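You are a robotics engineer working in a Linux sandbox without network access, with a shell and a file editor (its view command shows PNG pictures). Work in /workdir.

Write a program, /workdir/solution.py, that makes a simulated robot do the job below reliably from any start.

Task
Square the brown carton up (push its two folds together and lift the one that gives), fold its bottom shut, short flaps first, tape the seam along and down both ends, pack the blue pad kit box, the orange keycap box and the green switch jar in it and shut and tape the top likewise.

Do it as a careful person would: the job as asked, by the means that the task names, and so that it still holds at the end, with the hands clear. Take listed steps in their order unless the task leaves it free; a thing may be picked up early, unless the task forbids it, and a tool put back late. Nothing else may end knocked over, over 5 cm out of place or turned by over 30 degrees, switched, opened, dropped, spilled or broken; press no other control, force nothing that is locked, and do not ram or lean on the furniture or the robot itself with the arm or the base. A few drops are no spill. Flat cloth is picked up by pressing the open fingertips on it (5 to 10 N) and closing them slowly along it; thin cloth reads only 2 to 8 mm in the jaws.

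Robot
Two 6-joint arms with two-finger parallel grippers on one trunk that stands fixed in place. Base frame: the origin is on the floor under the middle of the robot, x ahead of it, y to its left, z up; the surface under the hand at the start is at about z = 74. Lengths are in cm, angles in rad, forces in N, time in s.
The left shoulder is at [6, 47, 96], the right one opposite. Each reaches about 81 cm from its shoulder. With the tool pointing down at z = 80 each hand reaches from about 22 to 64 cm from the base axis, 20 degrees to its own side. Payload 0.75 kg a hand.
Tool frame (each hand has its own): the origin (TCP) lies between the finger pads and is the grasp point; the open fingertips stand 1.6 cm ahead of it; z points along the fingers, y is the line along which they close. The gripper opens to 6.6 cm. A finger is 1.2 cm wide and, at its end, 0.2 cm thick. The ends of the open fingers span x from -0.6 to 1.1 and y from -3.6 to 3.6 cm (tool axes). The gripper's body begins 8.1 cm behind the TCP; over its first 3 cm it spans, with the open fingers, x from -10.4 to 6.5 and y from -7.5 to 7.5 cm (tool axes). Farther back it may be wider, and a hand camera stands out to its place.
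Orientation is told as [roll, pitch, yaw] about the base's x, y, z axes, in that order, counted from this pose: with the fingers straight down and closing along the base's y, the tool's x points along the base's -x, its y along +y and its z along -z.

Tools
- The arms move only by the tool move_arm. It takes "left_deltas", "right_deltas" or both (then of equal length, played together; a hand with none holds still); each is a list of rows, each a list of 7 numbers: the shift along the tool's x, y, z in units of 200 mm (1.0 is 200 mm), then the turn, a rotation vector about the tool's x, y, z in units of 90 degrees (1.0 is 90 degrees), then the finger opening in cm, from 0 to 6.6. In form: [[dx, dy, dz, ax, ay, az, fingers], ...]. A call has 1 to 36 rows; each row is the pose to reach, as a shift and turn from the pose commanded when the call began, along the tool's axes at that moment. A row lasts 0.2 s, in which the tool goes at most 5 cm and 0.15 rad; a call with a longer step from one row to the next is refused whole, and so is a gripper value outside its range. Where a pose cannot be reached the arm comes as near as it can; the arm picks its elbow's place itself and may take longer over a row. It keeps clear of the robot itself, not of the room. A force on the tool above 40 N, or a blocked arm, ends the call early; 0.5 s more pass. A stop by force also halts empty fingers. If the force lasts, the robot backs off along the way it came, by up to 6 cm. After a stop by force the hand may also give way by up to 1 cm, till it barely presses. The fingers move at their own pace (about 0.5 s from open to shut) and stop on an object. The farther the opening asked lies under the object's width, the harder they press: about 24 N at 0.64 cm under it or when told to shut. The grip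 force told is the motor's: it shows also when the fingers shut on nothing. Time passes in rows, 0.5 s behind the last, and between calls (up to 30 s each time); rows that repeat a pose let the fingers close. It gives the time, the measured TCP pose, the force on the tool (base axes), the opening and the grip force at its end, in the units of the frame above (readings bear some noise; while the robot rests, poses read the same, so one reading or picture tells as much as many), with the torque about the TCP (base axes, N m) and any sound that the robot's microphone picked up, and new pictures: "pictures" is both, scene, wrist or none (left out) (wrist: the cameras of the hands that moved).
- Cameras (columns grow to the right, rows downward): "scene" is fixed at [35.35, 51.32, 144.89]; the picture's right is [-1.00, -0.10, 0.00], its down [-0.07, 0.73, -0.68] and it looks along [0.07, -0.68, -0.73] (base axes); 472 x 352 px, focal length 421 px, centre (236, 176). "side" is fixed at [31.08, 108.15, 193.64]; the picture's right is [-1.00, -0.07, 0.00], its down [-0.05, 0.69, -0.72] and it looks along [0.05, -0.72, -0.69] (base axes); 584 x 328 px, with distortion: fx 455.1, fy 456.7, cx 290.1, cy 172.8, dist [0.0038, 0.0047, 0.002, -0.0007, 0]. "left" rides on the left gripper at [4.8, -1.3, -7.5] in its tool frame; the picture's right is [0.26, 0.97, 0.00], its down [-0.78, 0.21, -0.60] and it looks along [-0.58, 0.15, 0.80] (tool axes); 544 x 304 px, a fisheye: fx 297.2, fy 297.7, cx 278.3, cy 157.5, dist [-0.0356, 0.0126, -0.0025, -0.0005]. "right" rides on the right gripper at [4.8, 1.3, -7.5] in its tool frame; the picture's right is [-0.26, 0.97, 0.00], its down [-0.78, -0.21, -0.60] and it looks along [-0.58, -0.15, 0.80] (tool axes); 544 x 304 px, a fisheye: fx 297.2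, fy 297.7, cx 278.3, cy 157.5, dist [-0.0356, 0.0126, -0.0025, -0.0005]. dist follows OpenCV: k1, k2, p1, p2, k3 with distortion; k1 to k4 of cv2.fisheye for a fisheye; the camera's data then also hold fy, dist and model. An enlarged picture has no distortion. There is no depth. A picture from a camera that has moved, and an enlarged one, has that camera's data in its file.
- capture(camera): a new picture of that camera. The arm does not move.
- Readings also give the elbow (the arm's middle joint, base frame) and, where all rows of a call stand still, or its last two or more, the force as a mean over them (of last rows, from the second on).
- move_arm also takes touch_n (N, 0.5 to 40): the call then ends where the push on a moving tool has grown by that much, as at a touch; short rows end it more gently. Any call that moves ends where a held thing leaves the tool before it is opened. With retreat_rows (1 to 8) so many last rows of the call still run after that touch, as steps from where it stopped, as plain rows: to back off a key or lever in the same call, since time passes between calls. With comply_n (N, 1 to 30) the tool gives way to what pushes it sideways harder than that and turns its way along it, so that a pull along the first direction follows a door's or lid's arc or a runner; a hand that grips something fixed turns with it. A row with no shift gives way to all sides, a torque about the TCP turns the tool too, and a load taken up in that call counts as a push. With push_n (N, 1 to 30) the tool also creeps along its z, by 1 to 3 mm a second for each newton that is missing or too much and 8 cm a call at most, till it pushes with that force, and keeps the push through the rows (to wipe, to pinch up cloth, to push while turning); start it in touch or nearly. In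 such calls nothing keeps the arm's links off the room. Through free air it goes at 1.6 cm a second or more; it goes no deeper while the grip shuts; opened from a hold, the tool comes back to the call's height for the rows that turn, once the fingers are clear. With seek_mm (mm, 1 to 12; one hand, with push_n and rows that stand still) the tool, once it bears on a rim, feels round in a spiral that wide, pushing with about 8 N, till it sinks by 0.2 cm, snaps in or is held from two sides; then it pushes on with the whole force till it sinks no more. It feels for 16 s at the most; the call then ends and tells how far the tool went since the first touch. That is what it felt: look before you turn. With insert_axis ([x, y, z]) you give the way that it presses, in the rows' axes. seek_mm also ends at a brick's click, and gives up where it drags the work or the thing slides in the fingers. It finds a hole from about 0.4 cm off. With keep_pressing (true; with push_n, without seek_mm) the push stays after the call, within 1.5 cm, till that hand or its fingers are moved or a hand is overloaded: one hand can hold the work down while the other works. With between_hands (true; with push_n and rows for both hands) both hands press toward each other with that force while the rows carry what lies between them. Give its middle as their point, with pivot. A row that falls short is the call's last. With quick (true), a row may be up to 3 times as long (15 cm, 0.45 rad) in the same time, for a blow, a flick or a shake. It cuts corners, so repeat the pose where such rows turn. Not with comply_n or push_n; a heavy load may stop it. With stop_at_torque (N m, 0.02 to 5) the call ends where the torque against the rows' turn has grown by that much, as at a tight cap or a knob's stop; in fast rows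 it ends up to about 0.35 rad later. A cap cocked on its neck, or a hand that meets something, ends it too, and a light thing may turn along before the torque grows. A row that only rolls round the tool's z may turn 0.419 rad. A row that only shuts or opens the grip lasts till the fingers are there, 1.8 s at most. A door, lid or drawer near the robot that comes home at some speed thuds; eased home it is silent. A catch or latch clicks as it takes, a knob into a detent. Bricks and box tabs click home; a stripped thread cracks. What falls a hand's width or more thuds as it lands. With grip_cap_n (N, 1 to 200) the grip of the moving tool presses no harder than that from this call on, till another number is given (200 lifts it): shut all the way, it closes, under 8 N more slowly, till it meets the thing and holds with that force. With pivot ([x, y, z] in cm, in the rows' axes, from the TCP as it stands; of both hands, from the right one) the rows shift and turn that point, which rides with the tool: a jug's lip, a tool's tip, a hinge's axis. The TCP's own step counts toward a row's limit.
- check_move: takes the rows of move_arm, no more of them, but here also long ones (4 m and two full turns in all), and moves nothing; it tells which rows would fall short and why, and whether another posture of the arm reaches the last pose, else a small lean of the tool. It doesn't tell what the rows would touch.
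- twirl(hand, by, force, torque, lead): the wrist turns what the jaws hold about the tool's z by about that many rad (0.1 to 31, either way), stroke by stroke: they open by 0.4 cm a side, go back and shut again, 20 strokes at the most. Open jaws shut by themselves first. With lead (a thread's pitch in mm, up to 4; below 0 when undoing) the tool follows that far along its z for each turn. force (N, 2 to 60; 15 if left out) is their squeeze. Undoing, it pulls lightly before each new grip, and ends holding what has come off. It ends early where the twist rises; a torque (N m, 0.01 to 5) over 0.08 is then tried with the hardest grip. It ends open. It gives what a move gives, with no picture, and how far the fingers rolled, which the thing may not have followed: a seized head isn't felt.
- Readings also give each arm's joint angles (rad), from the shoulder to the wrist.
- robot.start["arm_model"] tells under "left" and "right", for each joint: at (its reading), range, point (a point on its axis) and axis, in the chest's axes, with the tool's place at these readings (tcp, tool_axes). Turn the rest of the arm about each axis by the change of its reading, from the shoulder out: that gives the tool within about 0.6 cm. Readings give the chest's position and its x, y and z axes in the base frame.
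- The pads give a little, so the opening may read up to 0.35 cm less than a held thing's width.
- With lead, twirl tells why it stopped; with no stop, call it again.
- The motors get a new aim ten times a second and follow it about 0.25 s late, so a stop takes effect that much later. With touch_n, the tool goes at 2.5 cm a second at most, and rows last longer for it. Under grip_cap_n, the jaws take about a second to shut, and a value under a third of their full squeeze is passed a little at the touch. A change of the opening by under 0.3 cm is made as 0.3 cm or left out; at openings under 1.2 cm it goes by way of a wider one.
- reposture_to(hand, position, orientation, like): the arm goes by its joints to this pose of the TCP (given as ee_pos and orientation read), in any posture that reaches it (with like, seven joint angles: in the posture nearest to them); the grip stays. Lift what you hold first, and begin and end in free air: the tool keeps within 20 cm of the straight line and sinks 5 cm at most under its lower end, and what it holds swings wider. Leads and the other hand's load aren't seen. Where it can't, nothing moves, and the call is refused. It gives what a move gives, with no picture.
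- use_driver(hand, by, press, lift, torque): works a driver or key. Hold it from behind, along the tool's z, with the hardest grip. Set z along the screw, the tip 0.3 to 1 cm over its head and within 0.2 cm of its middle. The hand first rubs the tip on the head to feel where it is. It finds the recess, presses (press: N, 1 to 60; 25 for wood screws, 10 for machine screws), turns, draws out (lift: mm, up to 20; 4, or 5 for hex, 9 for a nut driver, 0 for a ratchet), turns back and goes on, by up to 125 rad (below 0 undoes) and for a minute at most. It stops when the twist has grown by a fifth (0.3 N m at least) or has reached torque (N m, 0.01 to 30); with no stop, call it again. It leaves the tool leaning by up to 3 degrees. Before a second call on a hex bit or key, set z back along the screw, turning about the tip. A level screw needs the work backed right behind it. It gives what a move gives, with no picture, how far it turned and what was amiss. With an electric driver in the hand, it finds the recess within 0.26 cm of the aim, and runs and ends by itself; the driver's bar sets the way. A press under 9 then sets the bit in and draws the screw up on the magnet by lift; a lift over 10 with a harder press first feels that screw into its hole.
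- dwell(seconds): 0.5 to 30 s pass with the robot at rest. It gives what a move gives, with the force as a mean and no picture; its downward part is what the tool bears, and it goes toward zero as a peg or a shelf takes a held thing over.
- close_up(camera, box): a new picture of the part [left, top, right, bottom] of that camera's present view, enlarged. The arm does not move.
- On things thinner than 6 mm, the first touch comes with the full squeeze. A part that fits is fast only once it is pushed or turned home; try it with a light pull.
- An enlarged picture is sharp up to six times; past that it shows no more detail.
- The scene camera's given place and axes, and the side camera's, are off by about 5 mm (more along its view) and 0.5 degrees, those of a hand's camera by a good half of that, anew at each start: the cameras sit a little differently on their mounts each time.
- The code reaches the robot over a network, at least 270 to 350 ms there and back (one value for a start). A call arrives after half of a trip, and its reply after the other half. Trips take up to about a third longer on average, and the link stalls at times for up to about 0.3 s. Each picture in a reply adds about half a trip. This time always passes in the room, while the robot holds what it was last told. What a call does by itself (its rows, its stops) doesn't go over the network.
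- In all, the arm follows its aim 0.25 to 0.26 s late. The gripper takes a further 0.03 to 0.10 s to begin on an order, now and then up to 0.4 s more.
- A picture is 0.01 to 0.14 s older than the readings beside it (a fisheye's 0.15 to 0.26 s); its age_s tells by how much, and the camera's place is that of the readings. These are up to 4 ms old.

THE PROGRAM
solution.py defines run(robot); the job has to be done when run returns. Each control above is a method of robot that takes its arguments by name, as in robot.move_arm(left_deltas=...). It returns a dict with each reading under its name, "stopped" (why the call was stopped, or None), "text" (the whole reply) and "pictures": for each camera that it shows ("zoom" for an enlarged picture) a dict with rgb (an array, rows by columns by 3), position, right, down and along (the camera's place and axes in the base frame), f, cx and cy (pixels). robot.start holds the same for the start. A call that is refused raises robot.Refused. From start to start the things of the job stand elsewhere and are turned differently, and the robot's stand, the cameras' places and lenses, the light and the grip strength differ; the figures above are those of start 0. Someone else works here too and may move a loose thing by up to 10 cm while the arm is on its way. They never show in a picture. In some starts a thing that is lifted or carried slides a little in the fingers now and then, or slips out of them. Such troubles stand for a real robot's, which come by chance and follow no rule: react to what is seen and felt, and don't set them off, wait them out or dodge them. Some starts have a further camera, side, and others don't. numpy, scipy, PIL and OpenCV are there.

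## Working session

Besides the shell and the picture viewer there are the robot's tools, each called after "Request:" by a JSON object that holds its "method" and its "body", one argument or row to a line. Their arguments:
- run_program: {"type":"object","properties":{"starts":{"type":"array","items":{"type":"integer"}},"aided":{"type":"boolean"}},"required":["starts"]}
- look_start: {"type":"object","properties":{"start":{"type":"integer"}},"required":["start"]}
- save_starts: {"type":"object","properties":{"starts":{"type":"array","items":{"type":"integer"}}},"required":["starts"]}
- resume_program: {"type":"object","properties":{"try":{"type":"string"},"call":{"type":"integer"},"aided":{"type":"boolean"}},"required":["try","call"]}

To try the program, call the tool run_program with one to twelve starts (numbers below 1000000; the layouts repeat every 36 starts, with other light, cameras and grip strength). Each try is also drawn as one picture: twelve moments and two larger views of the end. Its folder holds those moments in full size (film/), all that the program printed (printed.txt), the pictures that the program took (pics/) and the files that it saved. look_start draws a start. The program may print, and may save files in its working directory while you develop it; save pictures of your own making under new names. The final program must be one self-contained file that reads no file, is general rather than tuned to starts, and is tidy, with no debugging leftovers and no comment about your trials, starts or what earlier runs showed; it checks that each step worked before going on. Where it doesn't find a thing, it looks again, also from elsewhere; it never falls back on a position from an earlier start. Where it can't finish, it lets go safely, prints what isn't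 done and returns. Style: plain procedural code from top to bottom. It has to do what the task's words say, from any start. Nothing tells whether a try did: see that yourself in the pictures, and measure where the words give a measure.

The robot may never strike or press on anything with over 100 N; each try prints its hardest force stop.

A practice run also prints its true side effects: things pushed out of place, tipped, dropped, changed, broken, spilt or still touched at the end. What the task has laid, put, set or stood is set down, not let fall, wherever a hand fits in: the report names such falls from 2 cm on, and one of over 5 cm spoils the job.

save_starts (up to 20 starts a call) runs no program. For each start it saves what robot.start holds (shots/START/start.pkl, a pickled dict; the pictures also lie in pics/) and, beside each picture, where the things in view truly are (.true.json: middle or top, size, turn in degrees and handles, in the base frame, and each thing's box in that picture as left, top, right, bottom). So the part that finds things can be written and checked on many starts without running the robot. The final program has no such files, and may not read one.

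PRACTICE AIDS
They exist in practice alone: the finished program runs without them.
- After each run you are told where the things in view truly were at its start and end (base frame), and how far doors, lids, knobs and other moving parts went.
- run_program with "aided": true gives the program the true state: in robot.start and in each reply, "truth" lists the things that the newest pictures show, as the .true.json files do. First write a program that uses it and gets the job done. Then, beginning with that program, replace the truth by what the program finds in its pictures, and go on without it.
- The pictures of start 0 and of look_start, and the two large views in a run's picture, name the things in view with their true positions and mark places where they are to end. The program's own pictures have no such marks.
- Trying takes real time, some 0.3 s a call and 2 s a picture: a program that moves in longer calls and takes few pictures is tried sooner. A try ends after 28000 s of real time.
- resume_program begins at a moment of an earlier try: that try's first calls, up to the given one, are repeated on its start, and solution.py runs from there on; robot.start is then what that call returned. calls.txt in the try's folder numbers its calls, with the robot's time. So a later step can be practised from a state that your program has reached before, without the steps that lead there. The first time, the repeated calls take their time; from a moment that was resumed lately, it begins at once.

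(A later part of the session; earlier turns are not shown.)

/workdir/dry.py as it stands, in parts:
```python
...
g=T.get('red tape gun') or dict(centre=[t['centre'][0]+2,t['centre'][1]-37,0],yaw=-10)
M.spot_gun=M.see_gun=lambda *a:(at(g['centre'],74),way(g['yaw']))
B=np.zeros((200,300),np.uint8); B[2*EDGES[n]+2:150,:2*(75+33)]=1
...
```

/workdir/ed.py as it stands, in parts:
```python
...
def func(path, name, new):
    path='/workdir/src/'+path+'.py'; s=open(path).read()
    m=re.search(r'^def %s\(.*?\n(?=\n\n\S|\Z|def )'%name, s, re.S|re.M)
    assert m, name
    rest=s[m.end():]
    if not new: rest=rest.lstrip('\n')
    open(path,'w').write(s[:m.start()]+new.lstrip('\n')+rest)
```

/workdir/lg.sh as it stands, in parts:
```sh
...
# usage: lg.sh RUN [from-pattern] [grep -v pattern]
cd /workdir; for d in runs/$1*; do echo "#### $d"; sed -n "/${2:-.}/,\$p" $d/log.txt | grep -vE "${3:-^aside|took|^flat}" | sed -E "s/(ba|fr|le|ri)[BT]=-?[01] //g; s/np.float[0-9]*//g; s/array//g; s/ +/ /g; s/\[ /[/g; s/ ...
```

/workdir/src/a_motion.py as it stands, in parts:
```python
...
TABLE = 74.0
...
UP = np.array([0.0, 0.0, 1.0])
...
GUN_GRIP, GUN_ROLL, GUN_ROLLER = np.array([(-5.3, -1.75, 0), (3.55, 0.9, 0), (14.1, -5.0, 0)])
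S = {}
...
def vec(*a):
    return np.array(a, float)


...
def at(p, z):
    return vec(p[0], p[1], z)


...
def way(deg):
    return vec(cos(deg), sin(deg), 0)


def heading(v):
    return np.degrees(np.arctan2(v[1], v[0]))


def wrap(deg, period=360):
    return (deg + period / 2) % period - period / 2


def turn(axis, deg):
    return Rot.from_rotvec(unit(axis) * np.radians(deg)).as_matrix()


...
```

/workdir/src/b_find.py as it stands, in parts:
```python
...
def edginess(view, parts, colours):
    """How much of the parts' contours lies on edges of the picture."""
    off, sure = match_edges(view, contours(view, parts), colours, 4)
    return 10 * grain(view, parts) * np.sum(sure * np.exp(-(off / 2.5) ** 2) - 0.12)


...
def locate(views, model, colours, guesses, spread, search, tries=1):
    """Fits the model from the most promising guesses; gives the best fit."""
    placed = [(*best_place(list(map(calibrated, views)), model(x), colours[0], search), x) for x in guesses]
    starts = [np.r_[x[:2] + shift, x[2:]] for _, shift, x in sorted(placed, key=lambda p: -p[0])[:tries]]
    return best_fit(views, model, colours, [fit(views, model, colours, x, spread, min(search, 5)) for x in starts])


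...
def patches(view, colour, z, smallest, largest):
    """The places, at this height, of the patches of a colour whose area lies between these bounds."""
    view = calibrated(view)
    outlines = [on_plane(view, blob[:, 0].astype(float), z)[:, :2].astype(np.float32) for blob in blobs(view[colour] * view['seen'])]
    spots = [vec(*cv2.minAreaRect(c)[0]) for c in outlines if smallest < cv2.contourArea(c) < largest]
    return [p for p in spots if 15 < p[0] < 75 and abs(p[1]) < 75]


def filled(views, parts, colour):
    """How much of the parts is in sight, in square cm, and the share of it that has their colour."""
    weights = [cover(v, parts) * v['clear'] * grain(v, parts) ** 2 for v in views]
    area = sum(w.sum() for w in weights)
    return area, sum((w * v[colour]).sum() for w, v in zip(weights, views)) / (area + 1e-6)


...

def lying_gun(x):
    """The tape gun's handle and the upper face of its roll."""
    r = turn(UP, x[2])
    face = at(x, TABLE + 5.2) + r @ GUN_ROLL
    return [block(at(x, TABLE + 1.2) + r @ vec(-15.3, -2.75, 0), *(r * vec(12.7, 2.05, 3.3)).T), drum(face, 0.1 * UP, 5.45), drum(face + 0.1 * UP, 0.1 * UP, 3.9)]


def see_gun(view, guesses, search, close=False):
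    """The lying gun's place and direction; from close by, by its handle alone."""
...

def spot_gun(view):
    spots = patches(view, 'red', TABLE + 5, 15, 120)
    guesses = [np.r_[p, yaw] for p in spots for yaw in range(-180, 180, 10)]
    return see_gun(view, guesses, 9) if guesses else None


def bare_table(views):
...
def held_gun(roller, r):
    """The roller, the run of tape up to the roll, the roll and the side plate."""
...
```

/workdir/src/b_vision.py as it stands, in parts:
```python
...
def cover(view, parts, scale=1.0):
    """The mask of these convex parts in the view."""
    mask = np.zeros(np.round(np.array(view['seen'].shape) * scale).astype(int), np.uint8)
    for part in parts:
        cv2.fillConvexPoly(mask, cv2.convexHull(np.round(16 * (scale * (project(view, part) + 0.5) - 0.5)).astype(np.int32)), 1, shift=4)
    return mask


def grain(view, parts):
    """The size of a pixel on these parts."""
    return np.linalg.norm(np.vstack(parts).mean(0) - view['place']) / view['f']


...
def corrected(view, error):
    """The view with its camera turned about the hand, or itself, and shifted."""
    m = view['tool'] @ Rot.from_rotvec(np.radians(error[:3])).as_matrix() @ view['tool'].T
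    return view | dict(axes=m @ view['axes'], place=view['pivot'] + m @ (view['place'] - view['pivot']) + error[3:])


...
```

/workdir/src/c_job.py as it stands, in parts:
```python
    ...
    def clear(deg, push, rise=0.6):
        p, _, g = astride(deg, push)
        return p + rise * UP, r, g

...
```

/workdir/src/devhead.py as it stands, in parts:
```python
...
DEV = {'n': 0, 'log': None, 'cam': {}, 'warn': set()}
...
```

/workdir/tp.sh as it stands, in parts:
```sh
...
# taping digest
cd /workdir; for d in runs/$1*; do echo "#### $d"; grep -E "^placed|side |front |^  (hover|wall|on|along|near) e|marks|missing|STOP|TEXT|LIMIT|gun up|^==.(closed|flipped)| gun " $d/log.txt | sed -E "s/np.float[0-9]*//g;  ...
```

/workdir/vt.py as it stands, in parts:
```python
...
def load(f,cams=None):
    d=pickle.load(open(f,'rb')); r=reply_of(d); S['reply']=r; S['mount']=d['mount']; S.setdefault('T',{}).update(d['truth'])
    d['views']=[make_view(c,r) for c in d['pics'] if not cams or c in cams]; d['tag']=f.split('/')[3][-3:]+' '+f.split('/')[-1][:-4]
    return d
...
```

View /workdir/runs/083_start176/film.png

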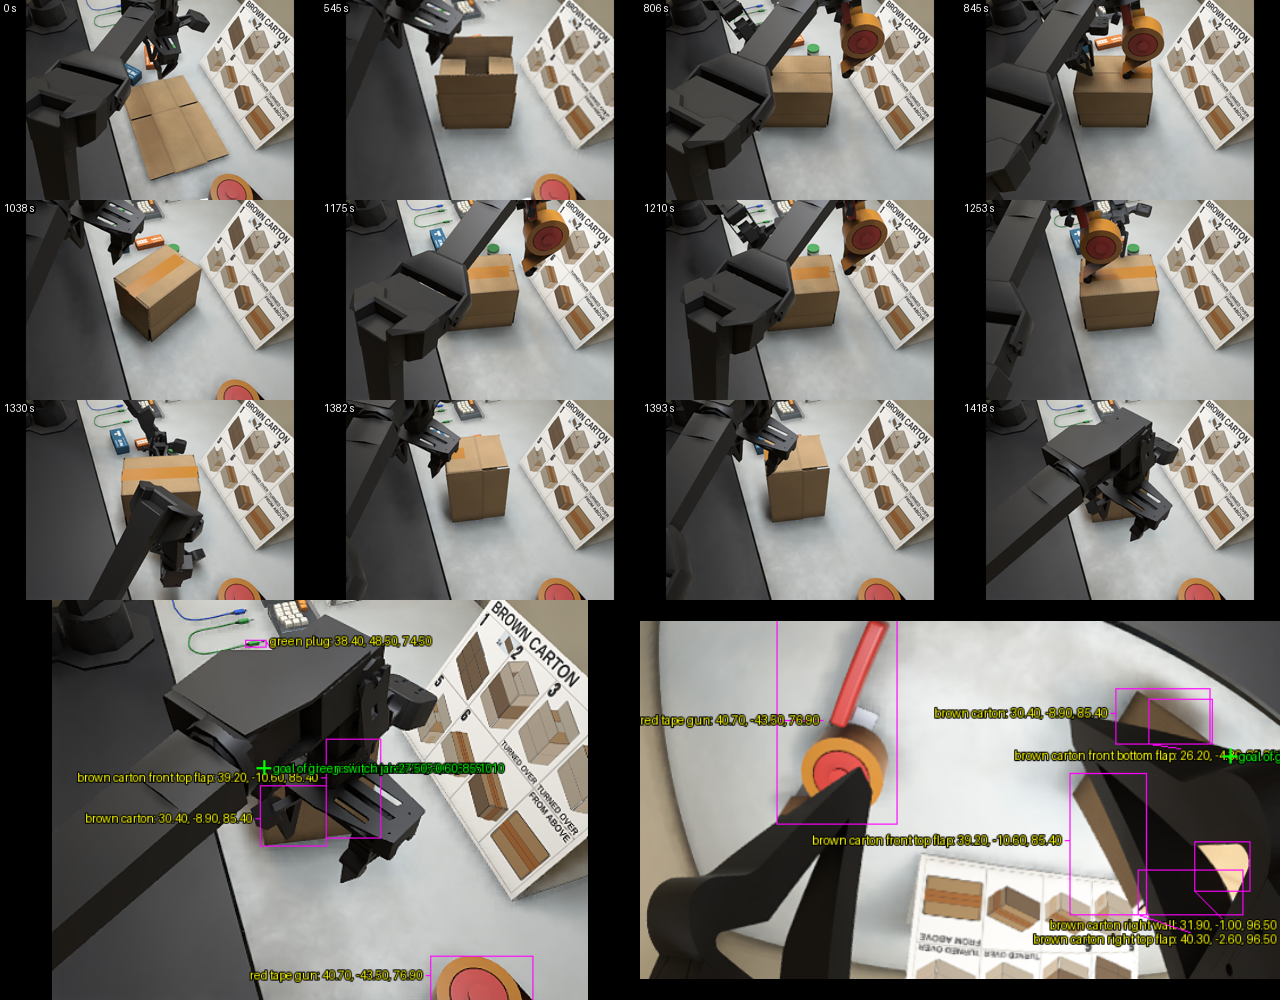

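```bash
cd /workdir && c(){ sed -E 's/(ba|fr|le|ri)[BT]=-?[01] //g; s/np.float[0-9]*//g; s/array//g; s/ +/ /g; s/\[ /[/g; s/-0\. /0 /g; s/\.([] ])/\1/g' | cut -c1-140; }; echo 179; grep -B7 -A6 "STOPPED 44 " runs/083_start179/log.txt | c; echo 165;  sed -n '/== cleared/,/== standing/p' runs/083_start165/log.txt | grep -E "tube|given|STOP|lift|hover|press [0-9-]|^(35|90|136)" | grep -v "==" | c; echo 177; grep -B2 -A2 "STOPPED 1240" runs/083_start177/log.txt | c; echo 178; grep -B2 -A2 "STOPPED 758" runs/083_start178/log.txt | c
```

```text
179
 #3 blue (([33.4, 13.2]), 6, 5.4) err [0.3 -0.1] 0
 #3 orang (([45 , 3.7]), 90, 4.8) err [0 0.1] 0
 #3 green (([55.3, 4.5]), 0, 5.0) err [-0.4 0.3] 0
 #3 gun (([50.1, -58.1]), -14) None
edge 23.8 23
 #4 blue (([33.3, 13.3]), 5, 5.4) err [0.2 0 ] -1
 #5 blue (([33.3, 13.3]), 5, 5.4) err [0.2 0 ] -1
 STOPPED 44 stopped in row 4 (left hand): the force on the tool passed its limit at 40 N (the readings are from after the 
 took blue l p=[33.9 13.1 79.2] err=[0.2 -0.3 0.6] F=[2 -2 14] o=0.0 g=9.1
 #6 blue (([33.3, 15.7]), 5, 5.4) err [0.6 -0.1] 0
 #7 orang (([44.4, 3.7]), 89, 4.8) err [-0.6 0.1] -1
 #8 orang (([44.3, 4.4]), 89, 4.8) err [-0.7 0.8] -1
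 took oran l p=[44.5 3.5 77.2] err=[0.1 0 -0.6] F=[11 -10 -5] o=4.67 g=12.0
aside oran [44.3 4.4] [51.7 18.3]
165
 #15 tube [33.1 -4.7 -89.4 4.1] share 0.79
 #16 tube [38.7 -4.3 -80.9 4 ] share 0.78
 #17 tube [37.5 -4.5 -89.8 3 ] share 0.82
lift [0.24, -0.37] 1.3 0
hover [(0.02), (0.06)] span 39.48
given 1.43
35: t=311 c=[37.5 -11.1 78.8] az=-89 w=[1 0 -0] leW=36 
 #18 tube [31.8 -10.2 -76.1 24.7] share 0.78
 #19 tube [37.4 -4.2 -75 4.8] share 0.81
 #20 tube [38 -4 -88.9 4.8] share 0.80
lift [0.23, -0.39] 1.55 0
hover [(0.09), (0.09)] span 41.19
 STOPPED 300 stopped in row 2 (right hand): the force on the tool passed its limit at 44 N (the readings are from after the
given 0.34
35: t=446 c=[37.5 -13 74.9] az=-88 w=[1 0 -0] leW=4 
 #21 tube [37.7 -7.4 -87.4 4 ] share 0.84
 #22 tube [37.8 -4.1 -90.7 4.7] share 0.80
lift [0.25, -0.34] 1.05 0
hover [(0.04), (0.14)] span 39.44
given 1.41
35: t=540 c=[38 -10.7 78.9] az=-91 w=[1 0 -0] leW=37 
 #23 tube [37.8 -4 -92.3 31.1] share 0.82
90: t=596 c=[37.9 -3.9 82 ] az=-92 w=[1 0 -0] leW=91 
press -0.6
136: t=610 c=[38.9 3 78.7] az=-100 w=[1 -0.2 0 ] leW=35 
 #24 tube [40.4 9.2 -100.8 35 ] share 0.81
 #25 tube [38.7 -3.1 -92.4 8.1] share 0.89
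 #26 tube [37.4 -4 -89.4 8.7] share 0.82
lift [0.29, -0.41] 1.3 0.35
hover [(0.02), (0.08)] span 40.0
given 1.95
35: t=759 c=[37.3 -10.7 79.5] az=-90 w=[1 0 -0] leW=43 
 #27 tube [37.1 -4.4 -90.9 30.7] share 0.79
90: t=811 c=[36.9 -5 82 ] az=-91 w=[1 0 -0] leW=92 
press 0.9
136: t=832 c=[37.3 0.6 79.7] az=-91 w=[1 0 -0] leW=135 
 #28 tube [37.4 -4.4 -91 91.2] share 0.64
177
== closed call 1239 t=1870
placed? [-2.1 0.7] -174
 STOPPED 1240 stopped in row 23 (right hand): the arm was blocked (hand on the other arm); the commanded pose is now the mea
 press l p=[41.1 2.9 86.1] err=[0.1 0.1 1.1] F=[-3 4 11] o=0.0 g=25.8
 press r p=[24.8 -5.8 86 ] err=[-0.4 0.1 0.9] F=[1 -3 16] o=0.0 g=22.9
178
 turned r p=[34.1 -11.5 85.8] err=[0.6 -0.7 -0.1] F=[-4 -8 6] o=3.96 g=0.4
turned: t=1162 c=[36.7 -2.6 83.3] az=170 w=[0.1 0 1 ] baB=90 frB=90 leB=90 leW=89 riB=90 
 STOPPED 758 stopped in row 1 (left hand): the arm was blocked (hand on something outside); the commanded pose is now the m
 down l p=[38.4 6.6 81.6] err=[0 0 0] F=[-2 1 2] o=4.01 g=0.6
 down r p=[34.1 -11.4 81.8] err=[0 0 0] F=[1 0 -2] o=3.96 g=0.1
```

```bash
cd /workdir && c(){ sed -E 's/(ba|fr|le|ri)[BT]=-?[01] //g; s/np.float[0-9]*//g; s/array//g; s/ +/ /g; s/\[ /[/g; s/-0\. /0 /g; s/\.([] ])/\1/g' | cut -c1-140; }; for s in 173 176; do echo "# $s"; sed -n '/== longs/,/gun off home/p' runs/083_start$s/log.txt | sed '/gun off home/q' | grep -E "side|hold|front|wall|on e|along|rips|closed:" | c; done; echo "# 170"; awk '/== longs/{n++} n==2' runs/083_start170/log.txt | sed '/marks/q' | grep -E "side|hold|front|wall|on e|along|rips|closed:|TEXT" | c; echo "# 172"; grep -E "^==|placed|still" runs/083_start172/log.txt | sed -n 5,32p | c | tr '\n' ';'
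```

```text
# 173
 #22 side 0.97 [15.7 -1.5 3 5 19.8] share 0.78 err [0.1 -0.2 0.3 3.3 0.4]
 hold l p=[27.7 -3.6 95 ] err=[0.1 -0.6 2.7] F=[-3 -4 24] o=4.25 g=6.8
# 176
 #24 side 0.91 [14.3 -0.1 2.4 -1 15 ] share 0.76 err [0.2 0.2 0.4 0 0.4]
 #25 side 0.93 [15.2 -0.3 1.6 -0.1 17.8] share 0.74 err [-0.1 -0.2 0 0.1 -0.7]
 hold l p=[28.8 -3.6 95.1] err=[0.1 -0.3 2.9] F=[-2 -2 20] o=4.13 g=4.6
# 170
 #69 side 0.99 [15.1 1.3 2.4 -3.6 18.4] share 0.67 err [-0.1 0.2 0.5 1.9 -0.1]
 hold l p=[28.3 -1.1 86.3] err=[0.2 -0.2 1.3] F=[-3 2 16] o=3.96 g=0.1
 #70 front [14.9 -1.1 1.7 2.2 17.8] share 0.56 err [-0.1 -1 0.8 3.8 -0.3]
 #71 front [15 -0.2 1.3 -0.7 17.8] share 0.25 err [0 -1.2 0.3 3.4 -0.1]
 TEXT 1149 heard: rip
 wall e=[1.5 -0.7 0.8] F=[5 1 0] roller [12.6 1.5 -5.7 -4.1 13.8] box [0.9 0.2 0.2]
 TEXT 1153 heard: snap, rip, snap, rip
 rips 8.7 0.8 1 0 2
 TEXT 1154 heard: snap, rip
 on e=[0.5 -0.1 2.7] F=[9 6 8] roller [9.6 1.8 0.9 -5 12.5] box [0.9 0.2 0.2]
 #72 front [9.9 1.5 2.1 -4.5 13 ] share 0.51 err [0.2 -0.3 1.2 0.6 -0.1]
 TEXT 1162 heard: rip, rip
 along e=[0.7 -0.1 2.7] F=[7 4 9] roller [4.1 0.2 0.9 -2.6 12.9] box [0.9 0.2 0.2]
 TEXT 1166 heard: rip, rip, rip, rip
 along e=[0.8 0 2.8] F=[5 6 9] roller [-7.7 -0.4 0.8 -0.6 11.9] box [0.9 0.2 0.2]
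 TEXT 1170 heard: snap
# 172
== tube call 186 t=271;== standing call 196 t=308;placed? [-1.8 0.5] 4;== shorts call 235 t=358;== longs call 260 t=394;placed? [-2.2 -0.3] -1;placed? [-0.8 0 ] 6;== ready call 291 t=436;== hover call 363 t=541;== taped call 385 t=588;== closed call 425 t=647;placed? [-1.1 -0.7] -174;placed? [0.3 0.4] -125;placed? [0.1 1.3] -75;placed? [0.5 0.7] -43;placed? [0.6 0.8] -7;placed? [0.7 0.8] -6;placed? [0.7 0.8] -6;== ready call 617 t=927;== hover call 695 t=1040;== taped call 723 t=1102;== closed call 762 t=1162;placed? [0.5 0.5] -6; still taped? 0.05958080291748047;placed? [-0.1 0.2] -18;placed? [-0.9 -0.5] 4;== flipped call 821 t=1260;== spread call 838 t=1290;
```

```bash
cd /workdir && cat dm.py | head -30; sed -n 60,110p src/b_truth.py | cut -c1-220; cat src/t_x.py; cat vt.py | head -40; ls runs/082_start169/data | sed -n 38,44p
```

```text
# dm.py cols scale cams pattern... : montage of dump pictures -> v/m.png
import sys,glob,pickle,cv2,numpy as np
def montage(tiles,cols,sc,out='/workdir/v/m.png'):
    W=max(t.shape[1] for t,_ in tiles); H=max(t.shape[0] for t,_ in tiles); W,H=int(W*sc),int(H*sc)
    M=np.zeros((H*((len(tiles)+cols-1)//cols),W*cols,3),np.uint8)
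    for i,(t,n) in enumerate(tiles):
        t=cv2.resize(t,None,fx=sc,fy=sc,interpolation=cv2.INTER_AREA if sc<1 else cv2.INTER_LINEAR)[:H,:W]; y,x=i//cols*H,i%cols*W
        M[y:y+t.shape[0],x:x+t.shape[1]]=t; cv2.putText(M,n,(x+3,y+12),0,.42,(0,255,255),1)
    cv2.imwrite(out,M[...,::-1])
if __name__=='__main__':
    T=[]
    for pat in sys.argv[4:]:
        for f in sorted(glob.glob('/workdir/runs/'+pat)):
            d=pickle.load(open(f,'rb'))
            T+=[(d['pics'][c]['rgb'],f.split('/')[3][-3:]+' '+f.split('/')[-1][:-4]+' '+c) for c in sys.argv[3].split(',') if c in d['pics']]
    montage(T,int(sys.argv[1]),float(sys.argv[2]))
        s += f" | {h[0]} {T[k]['now'] if k else 999:.0f} tip r={np.hypot(x, z):.1f} a={np.degrees(np.arctan2(x, z)):.0f} s={q @ np.cross(UP, inward):.1f} e=({e @ inward:.1f},{e @ np.cross(UP, inward):.1f},{e[2]:.1f}) o={
    log(s)


def note(name, pic=None, half=22):
    T = things(); s = f"{name}: t={S['reply']['clock']:.0f} "
    try:
        c, u, n, w = box_truth(T); s += f"c={c} az={heading(u):.0f} w={w} "
    except Exception: c = vec(36, -5, 85)
    for k, t in sorted(T.items()):
        if 'now' in t and ('flap' in k and abs(t['now']) > 2 or 'left wall' in k):
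            x = k.split()[2:]; s += f"{x[0][:2]}{x[1][0].upper()}={t['now']:.0f} "
    if T: log(s)
    if pic: zoom(name, c + 3 * UP if pic is True else pic, half, 'side')


def look(*cams):
    import sys
    R = [S['robot'].capture(camera=cam) for cam in cams]; pics = {cam: r['pictures'][cam] for cam, r in zip(cams, R)}
    T = DEV['T'] = {t['name']: t for r in R for t in r.get('truth') or []} | things()
    fr = sys._getframe(1); name = fr.f_code.co_name
    if name == 'look_at': name = fr.f_back.f_code.co_name
    os.makedirs('data', exist_ok=True); DEV['d'] = DEV.get('d', 0) + 1
    pickle.dump(dict(name=name, pics=pics, truth=T, pose={h: pose(h) for h in HANDS}, aim=dict(S['aim']), gun=S.get('gun'), edge=S.get('edge'), call=S['robot'].n,
                     opening={h: opening(h) for h in HANDS}, mount=S['mount'], S={k: S.get(k) for k in ('white', 'error', 'doubt', 'items', 'home', 'flaps')},
                     args={k: v for k, v in (fr.f_back if name.startswith('find_') and fr.f_code.co_name == 'look_at' else fr).f_locals.items() if isinstance(v, (np.ndarray, float, int, str, tuple)) and np.size(k) and le
                open(f"data/{DEV['d']:02d}_{name}.pkl", 'wb'))
    return [make_view(name, S['reply'] | {'pictures': pics}) for name in cams]


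@soft
def told_tube(x, share):
    log(f"  #{DEV['d']} tube {x} share {share:.2f}")
    T = DEV['T']; c, u, n, w = box_truth(T); th = shear(T)
    log('       err', x - np.r_[(c - 7.5 * cos(th) * u)[:2], heading(u), th], 'w', w)


@soft
def told_standing(x, share):
    log(f"  #{DEV['d']} standing {x[:8]} share {share:.2f}")
    T = DEV['T']; c, u, n, w = box_truth(T); S['T'].update(T); f = way(x[2] + wrap(heading(u) - x[2], 180))
    log('       err', x[:8] - np.r_[c[:2], heading(f), shear(T) if w[2] > 0 else 180 - shear(T), flap_truth(T, f)], 'w', w)


@soft
def told_item(name, seen):
    t = DEV['T'].get(name)
    log(f"  #{DEV['d']} {name[:5]}", seen and (seen[0][:2], round(heading(seen[1])), seen[2][1]), *(['err', (seen[0] - t['centre'])[:2], round(wrap(heading(seen[1]) - t['yaw'], 180)) * (name[0] != 'g')] if t and seen els


@soft


def run(robot):
    robot, name = resume(robot)
    S.setdefault('lies', S['home']); DEV['gun'] = 1
    x = S['carton']; c, f = at(x, TABLE), way(x[2]); end = 'bottom' if x[8] < 45 else 'top'; top = work_place(end)[2]; l = np.cross(UP, f)
    place = (c, f, top); p, r = gun_pose(*place, 15.5, 2.5, 18)
    if name == 'taped':
        a, h = roller_at(*place); rise = 3 * f if a > 11.5 else max(6.5 - h, 0) * UP
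        move(right=[shifted('right', rise), shifted('right', rise - 12 * l)], step=2)
        travel(right=(at(p - 26 * l - 3 * f, 106), r))
        gun_state('outside')
        return_gun()
        gun_state('end')
    if name == 'closed':
        c, f = slide_in_place(end, c, -f, [SHUT])
        note('round', True, 20)
        if end == 'bottom': stand_ready('top', *turn_over(c, f))
# offline vision test helpers
import sys,glob,pickle,time,os
from dm import montage
src=''.join(open(f'/workdir/src/{p}.py').read() for p in ('a_motion','b_vision','b_find','c_job') if os.path.exists(f'/workdir/src/{p}.py'))
exec(compile(src,'lib','exec'))
np.set_printoptions(precision=1,suppress=True,linewidth=200)
DOUBT={'scene':np.full(6,.3),'left':vec(2.5,2.5,2.5,.4,.4,.4),'right':vec(2.5,2.5,2.5,.4,.4,.4)}; DEV={}
_t=open('/workdir/src/b_truth.py').read()
import re
for fn in ('box_truth','shear','flap_truth'): exec(re.search(r'def %s\(.*?\n\n\n'%fn,_t,re.S).group(0))
def runs(pat='06[45]_*'): return sorted(glob.glob('/workdir/runs/'+pat))
def files(run,pat): return sorted(glob.glob(f'{run}/data/*_{pat}.pkl'),key=lambda f:int(f.split('/')[-1].split('_')[0]))
def reply_of(d):
    r={'pictures':d['pics']}
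    for h in HANDS:
        p,R=d['pose'][h]; r[h+'_ee_pos']=p; r[h+'_orientation']=Rot.from_matrix(R@DOWN_AXES).as_euler('xyz'); r[h+'_opening']=d['opening'][h]
    return r
def load(f,cams=None):
    d=pickle.load(open(f,'rb')); r=reply_of(d); S['reply']=r; S['mount']=d['mount']; S.setdefault('T',{}).update(d['truth'])
    d['views']=[make_view(c,r) for c in d['pics'] if not cams or c in cams]; d['tag']=f.split('/')[3][-3:]+' '+f.split('/')[-1][:-4]
    return d
def fresh(run):
    S.clear(); S.update(white={},T={},error={k:np.zeros(6) for k in DOUBT},doubt=dict(DOUBT))
    for f in files(run,'survey?'): load(f)
def draw(view,parts,colours=None,bg=None,crop=True):
    im=(view['rgb'] if bg is None else np.dstack([view[bg]*255]*3)).astype(np.uint8).copy(); im[view['clear']<.5]=(im[view['clear']<.5]*.5+np.array([0,0,70])).astype(np.uint8)
    im=cv2.resize(im,None,fx=2,fy=2); P=contours(view,parts); off,sure=match_edges(view,P,colours or ['brown']*len(parts),3)
    for p,o,s,k in zip(P['pixels'],P['outer'],sure,off): cv2.circle(im,tuple(np.round(p*2+.5).astype(int)),2,((0,255,0) if o else (0,200,255)) if s>.2 and abs(k)<1.6 else ((255,0,0) if o else (255,0,255)),-1)
    if crop and len(P['pixels']):
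        m=((P['pixels'].min(0)+P['pixels'].max(0))).astype(int); h=max(int(np.ptp(P['pixels'],axis=0).max())+30,60)
        im=cv2.resize(cv2.getRectSubPix(im,(2*h,2*h),tuple(m.astype(float))),(400,400),interpolation=cv2.INTER_AREA)
    return im
def true_carton(d):
    T=d['truth']; c,u,n,w=box_truth(T); th=shear(T)
    if abs(w[2])<.5: return lying,np.r_[(c-7.5*cos(th)*u)[:2],heading(u),th]
    f=way(-14+wrap(heading(u)+14,180)); sh=th if np.cross(u,n)[2]>0 else 180-th
    return standing,np.r_[c[:2],heading(f),sh,flap_truth(T,f),0 if w[2]<0 else 90]
def true_gun(d,f):
    g=d['truth'].get('red tape gun'); l=np.cross(UP,f); F=np.column_stack([f,l,UP]); e=F.T@(vec(*g['handles'][0])-vec(*g['centre']))
    le=np.degrees(np.arctan2(-e[0],e[2]))-10.6; side=np.degrees(np.arcsin(e[1]/9.35))
38_find_gun.pkl
39_find_gun.pkl
40_reach_for_gun.pkl
41_find_gun.pkl
42_find_gun.pkl
43_find_gun.pkl
44_reach_for_gun.pkl
```

```bash
cd /workdir && python3 dm.py 3 0.8 right '083_start177/data/{89}*' '083_start177/data/89*' '083_start177/data/91*' '083_start177/data/82*' '082_start169/data/3[79]*' '082_start169/data/40*'; python3 -c "
import pickle
for f in ('083_start177/data/91_find_gun','082_start169/data/40_reach_for_gun','083_start177/data/83_reach_for_gun'):
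    print(pickle.load(open('runs/'+f+'.pkl','rb'))['truth'].get('red tape gun'))"
```

```text
{'name': 'red tape gun', 'centre': [30.5, -34.5, 76.7], 'size': [30.7, 12.5, 5.8], 'yaw': 122.0, 'tilt': 176, 'foot_top_z': [72.7, 80.8], 'handles': [[33.9, -43.4, 76.1]]}
{'name': 'red tape gun', 'centre': [42.7, -58.4, 78.9], 'size': [30.7, 12.5, 5.8], 'yaw': 6.0, 'tilt': 90, 'foot_top_z': [67.6, 90.3], 'handles': [[33.4, -59.4, 77.2]]}
{'name': 'red tape gun', 'centre': [43.8, -59.2, 76.9], 'size': [30.7, 12.5, 5.8], 'yaw': -4.0, 'tilt': 0, 'foot_top_z': [74.0, 79.8], 'handles': [[34.3, -60.2, 76.9]]}
```

View /workdir/v/m.png

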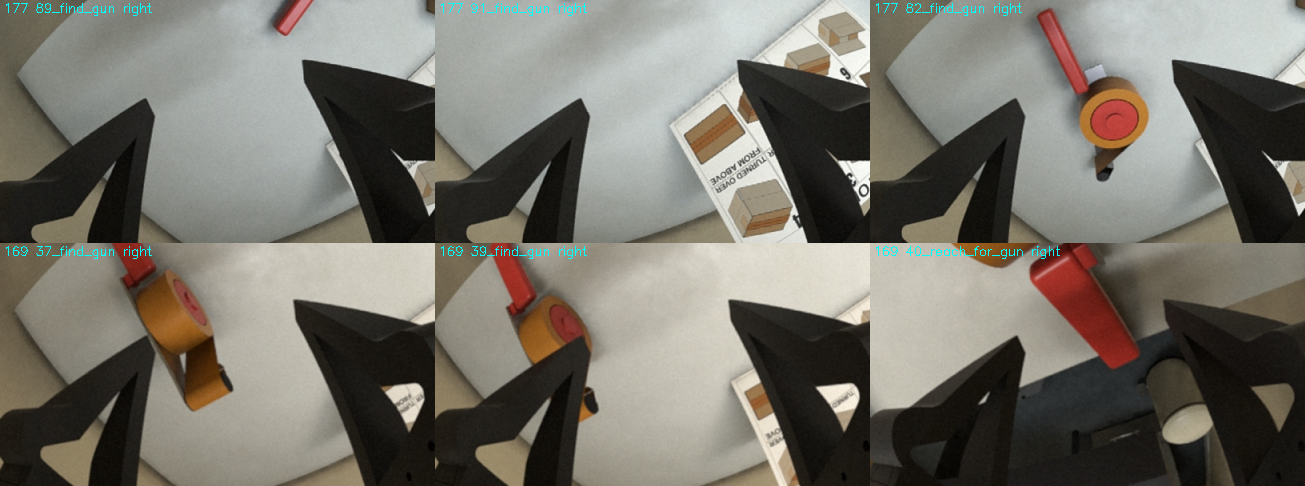

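```bash
cd /workdir && cp -r src /tmp/src_bak10 && cat ed.py && cat > e1.py <<'E'
from ed import *
func('b_find','lying_gun','''def lying_gun(x, side=0):
    """The tape gun as it lies on its plate (side 0) or on its other face (180), or stands on edge (90, -90)."""
    r = turn(UP, x[2]) @ turn(way(90), {90: -6, -90: -20}.get(side, 0)) @ turn(way(0), side)
    parts = held_gun(r @ GUN_ROLLER, r)
    shift = at(x, TABLE - np.vstack(parts)[:, 2].min())
    return [part + shift for part in parts]
''')
func('b_find','see_gun','''def see_gun(view, guesses, search, side=0, close=False):
    """The best fit of the gun that lies on this side, from close by of its handle alone: its merit, place, direction and side; None if it is poor."""
    def model(x):
        return [lying_gun(x, side)[k] for k in ([5] if close else [5, 2, 4])]

    x, share, errors = locate([view], model, ['red'] if close else ['gun'] * 3, guesses, vec(20, 20, 20), search, 2)
    view, parts = corrected(view, errors[0]), lying_gun(x, side)
    area, full = filled([view], parts[5:], 'red')
    shown = cover(view, model(x) + parts[1:2]) > cover(view, parts[3:4]) * (side == 180)
    merit = np.sum((2 * view['gun'] - 1) * view['clear'] * shown) * grain(view, parts) ** 2 + edginess(view, parts, ['any'] * 5 + ['red'])
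    log('     gun', side, x, round(share, 2), round(area), round(full, 2), round(merit)) if DEV.get('v') else None  #dev
    return (merit, at(x, TABLE), way(x[2]), side) if share > 0.4 and full > 0.7 and area > 12 else None
''')
func('b_find','spot_gun','''def spot_gun(view):
    """The gun's place, its direction and the side that it lies on."""
    guesses = [np.r_[p, yaw] for p in patches(view, 'red', TABLE + 5, 15, 120) for yaw in range(-180, 180, 10)]
    fits = list(filter(None, (see_gun(view, guesses, 9, side) for side in (0, 180, 90, -90) if guesses)))
    return max(fits, key=lambda found: found[0])[1:] if fits else None
''')
E
PYTHONPATH=. python3 e1.py && cat > t60.py <<'E'
from vt import *
import sys
log=print
def one(f,v=False):
    d=pickle.load(open(f,'rb')); S.clear(); S.update(d['S']); d=load(f,['right']); t=d['truth'].get('red tape gun'); DEV['v']=v
    view=d['views'][0]; t0=time.time()
    g=[np.r_[p,yaw] for p in patches(view,'red',TABLE+5,15,120) for yaw in range(-180,180,10)]
    fits=[see_gun(view,g,9,s) if g else None for s in (0,180,90,-90)]
    ok=[x for x in fits if x]; b=max(ok,key=lambda x:x[0]) if ok else None
    return d,t,fits,b,time.time()-t0
if __name__=='__main__':
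    E=[]
    for f in sorted(sum((glob.glob('/workdir/runs/'+p) for p in sys.argv[2:]),[]))[::int(sys.argv[1])]:
        d,t,fits,b,dt=one(f)
        if not t: continue
        m=[x and round(x[0]) for x in fits]
        e=b and np.r_[(b[1]-t['centre'])[:2],wrap(heading(b[2])-t['yaw'])]
        if b and t['tilt']<10 and b[3]==0: E.append(np.r_[e,m[0]-max([k for k in m[1:] if k] or [0]),dt])
        if not b or t['tilt']>10 or b[3] or abs(e[:2]).max()>2: print(d['tag'],'tilt',t['tilt'],m,b and b[3],e)
    E=np.array(E); print(len(E),'mean',E.mean(0),'sd',E.std(0),'min',E.min(0))
E
export OMP_NUM_THREADS=1 OPENBLAS_NUM_THREADS=1; time python3 t60.py 3 '083*/data/*find_gun.pkl'; python3 t60.py 1 '083_start177/data/[89]?_find_gun.pkl' '082_start169/data/[34]?_find_gun.pkl'
```

```text
import re
def sub(path, old, new, n=1):
    path='/workdir/src/'+path+'.py'; s=open(path).read()
    assert s.count(old)>=1, (path, old[:60])
    assert n!=1 or s.count(old)==1, ('many', old[:60])
    open(path,'w').write(s.replace(old,new))
def func(path, name, new):
    path='/workdir/src/'+path+'.py'; s=open(path).read()
    m=re.search(r'^def %s\(.*?\n(?=\n\n\S|\Z|def )'%name, s, re.S|re.M)
    assert m, name
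    rest=s[m.end():]
    if not new: rest=rest.lstrip('\n')
    open(path,'w').write(s[:m.start()]+new.lstrip('\n')+rest)
177 89_find_gun tilt 175 [None, None, None, None] None None
177 92_find_gun tilt 176 [None, None, None, None] None None
31 mean [ -0.3   0.1   0.3 201.9   5.2] sd [0.5 0.5 0.6 9.  0.3] min [ -1.1  -0.9  -1.  188.    4.7]
169 37_find_gun tilt 90 [None, None, None, 166] -90 [-0.1 -0.1 -0.8]
169 38_find_gun tilt 90 [None, None, None, 234] -90 [ 0.4 -0.  -1.1]
169 39_find_gun tilt 90 [167, 113, None, 164] 0 [ -0.2  -0.3 -16.6]
169 41_find_gun tilt 90 [None, None, 167, 205] -90 [ 0.7  0.3 -2.3]
169 42_find_gun tilt 90 [None, None, 154, 233] -90 [ 0.4  0.1 -1.3]
169 43_find_gun tilt 90 [162, None, None, 160] 0 [ -0.2  -0.5 -17. ]
169 45_find_gun tilt 90 [None, None, 170, 206] -90 [ 0.7  0.3 -2.3]
169 46_find_gun tilt 90 [None, None, None, 230] -90 [ 0.6 -0.  -1.4]
169 47_find_gun tilt 90 [165, None, None, 165] -90 [-0.9 -1.2 -1. ]
177 89_find_gun tilt 175 [None, None, None, None] None None
177 90_find_gun tilt 174 [None, None, None, None] None None
177 91_find_gun tilt 176 [None, None, None, None] None None
177 92_find_gun tilt 176 [None, None, None, None] None None
177 93_find_gun tilt 176 [None, None, None, None] None None
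2 mean [ -0.3   0.9  -0.5 214.5   5. ] sd [0.1 0.7 0.7 1.5 0.2] min [ -0.3   0.2  -1.3 213.    4.8]
real	2m50.661s
user	2m49.024s
sys	0m0.300s
```

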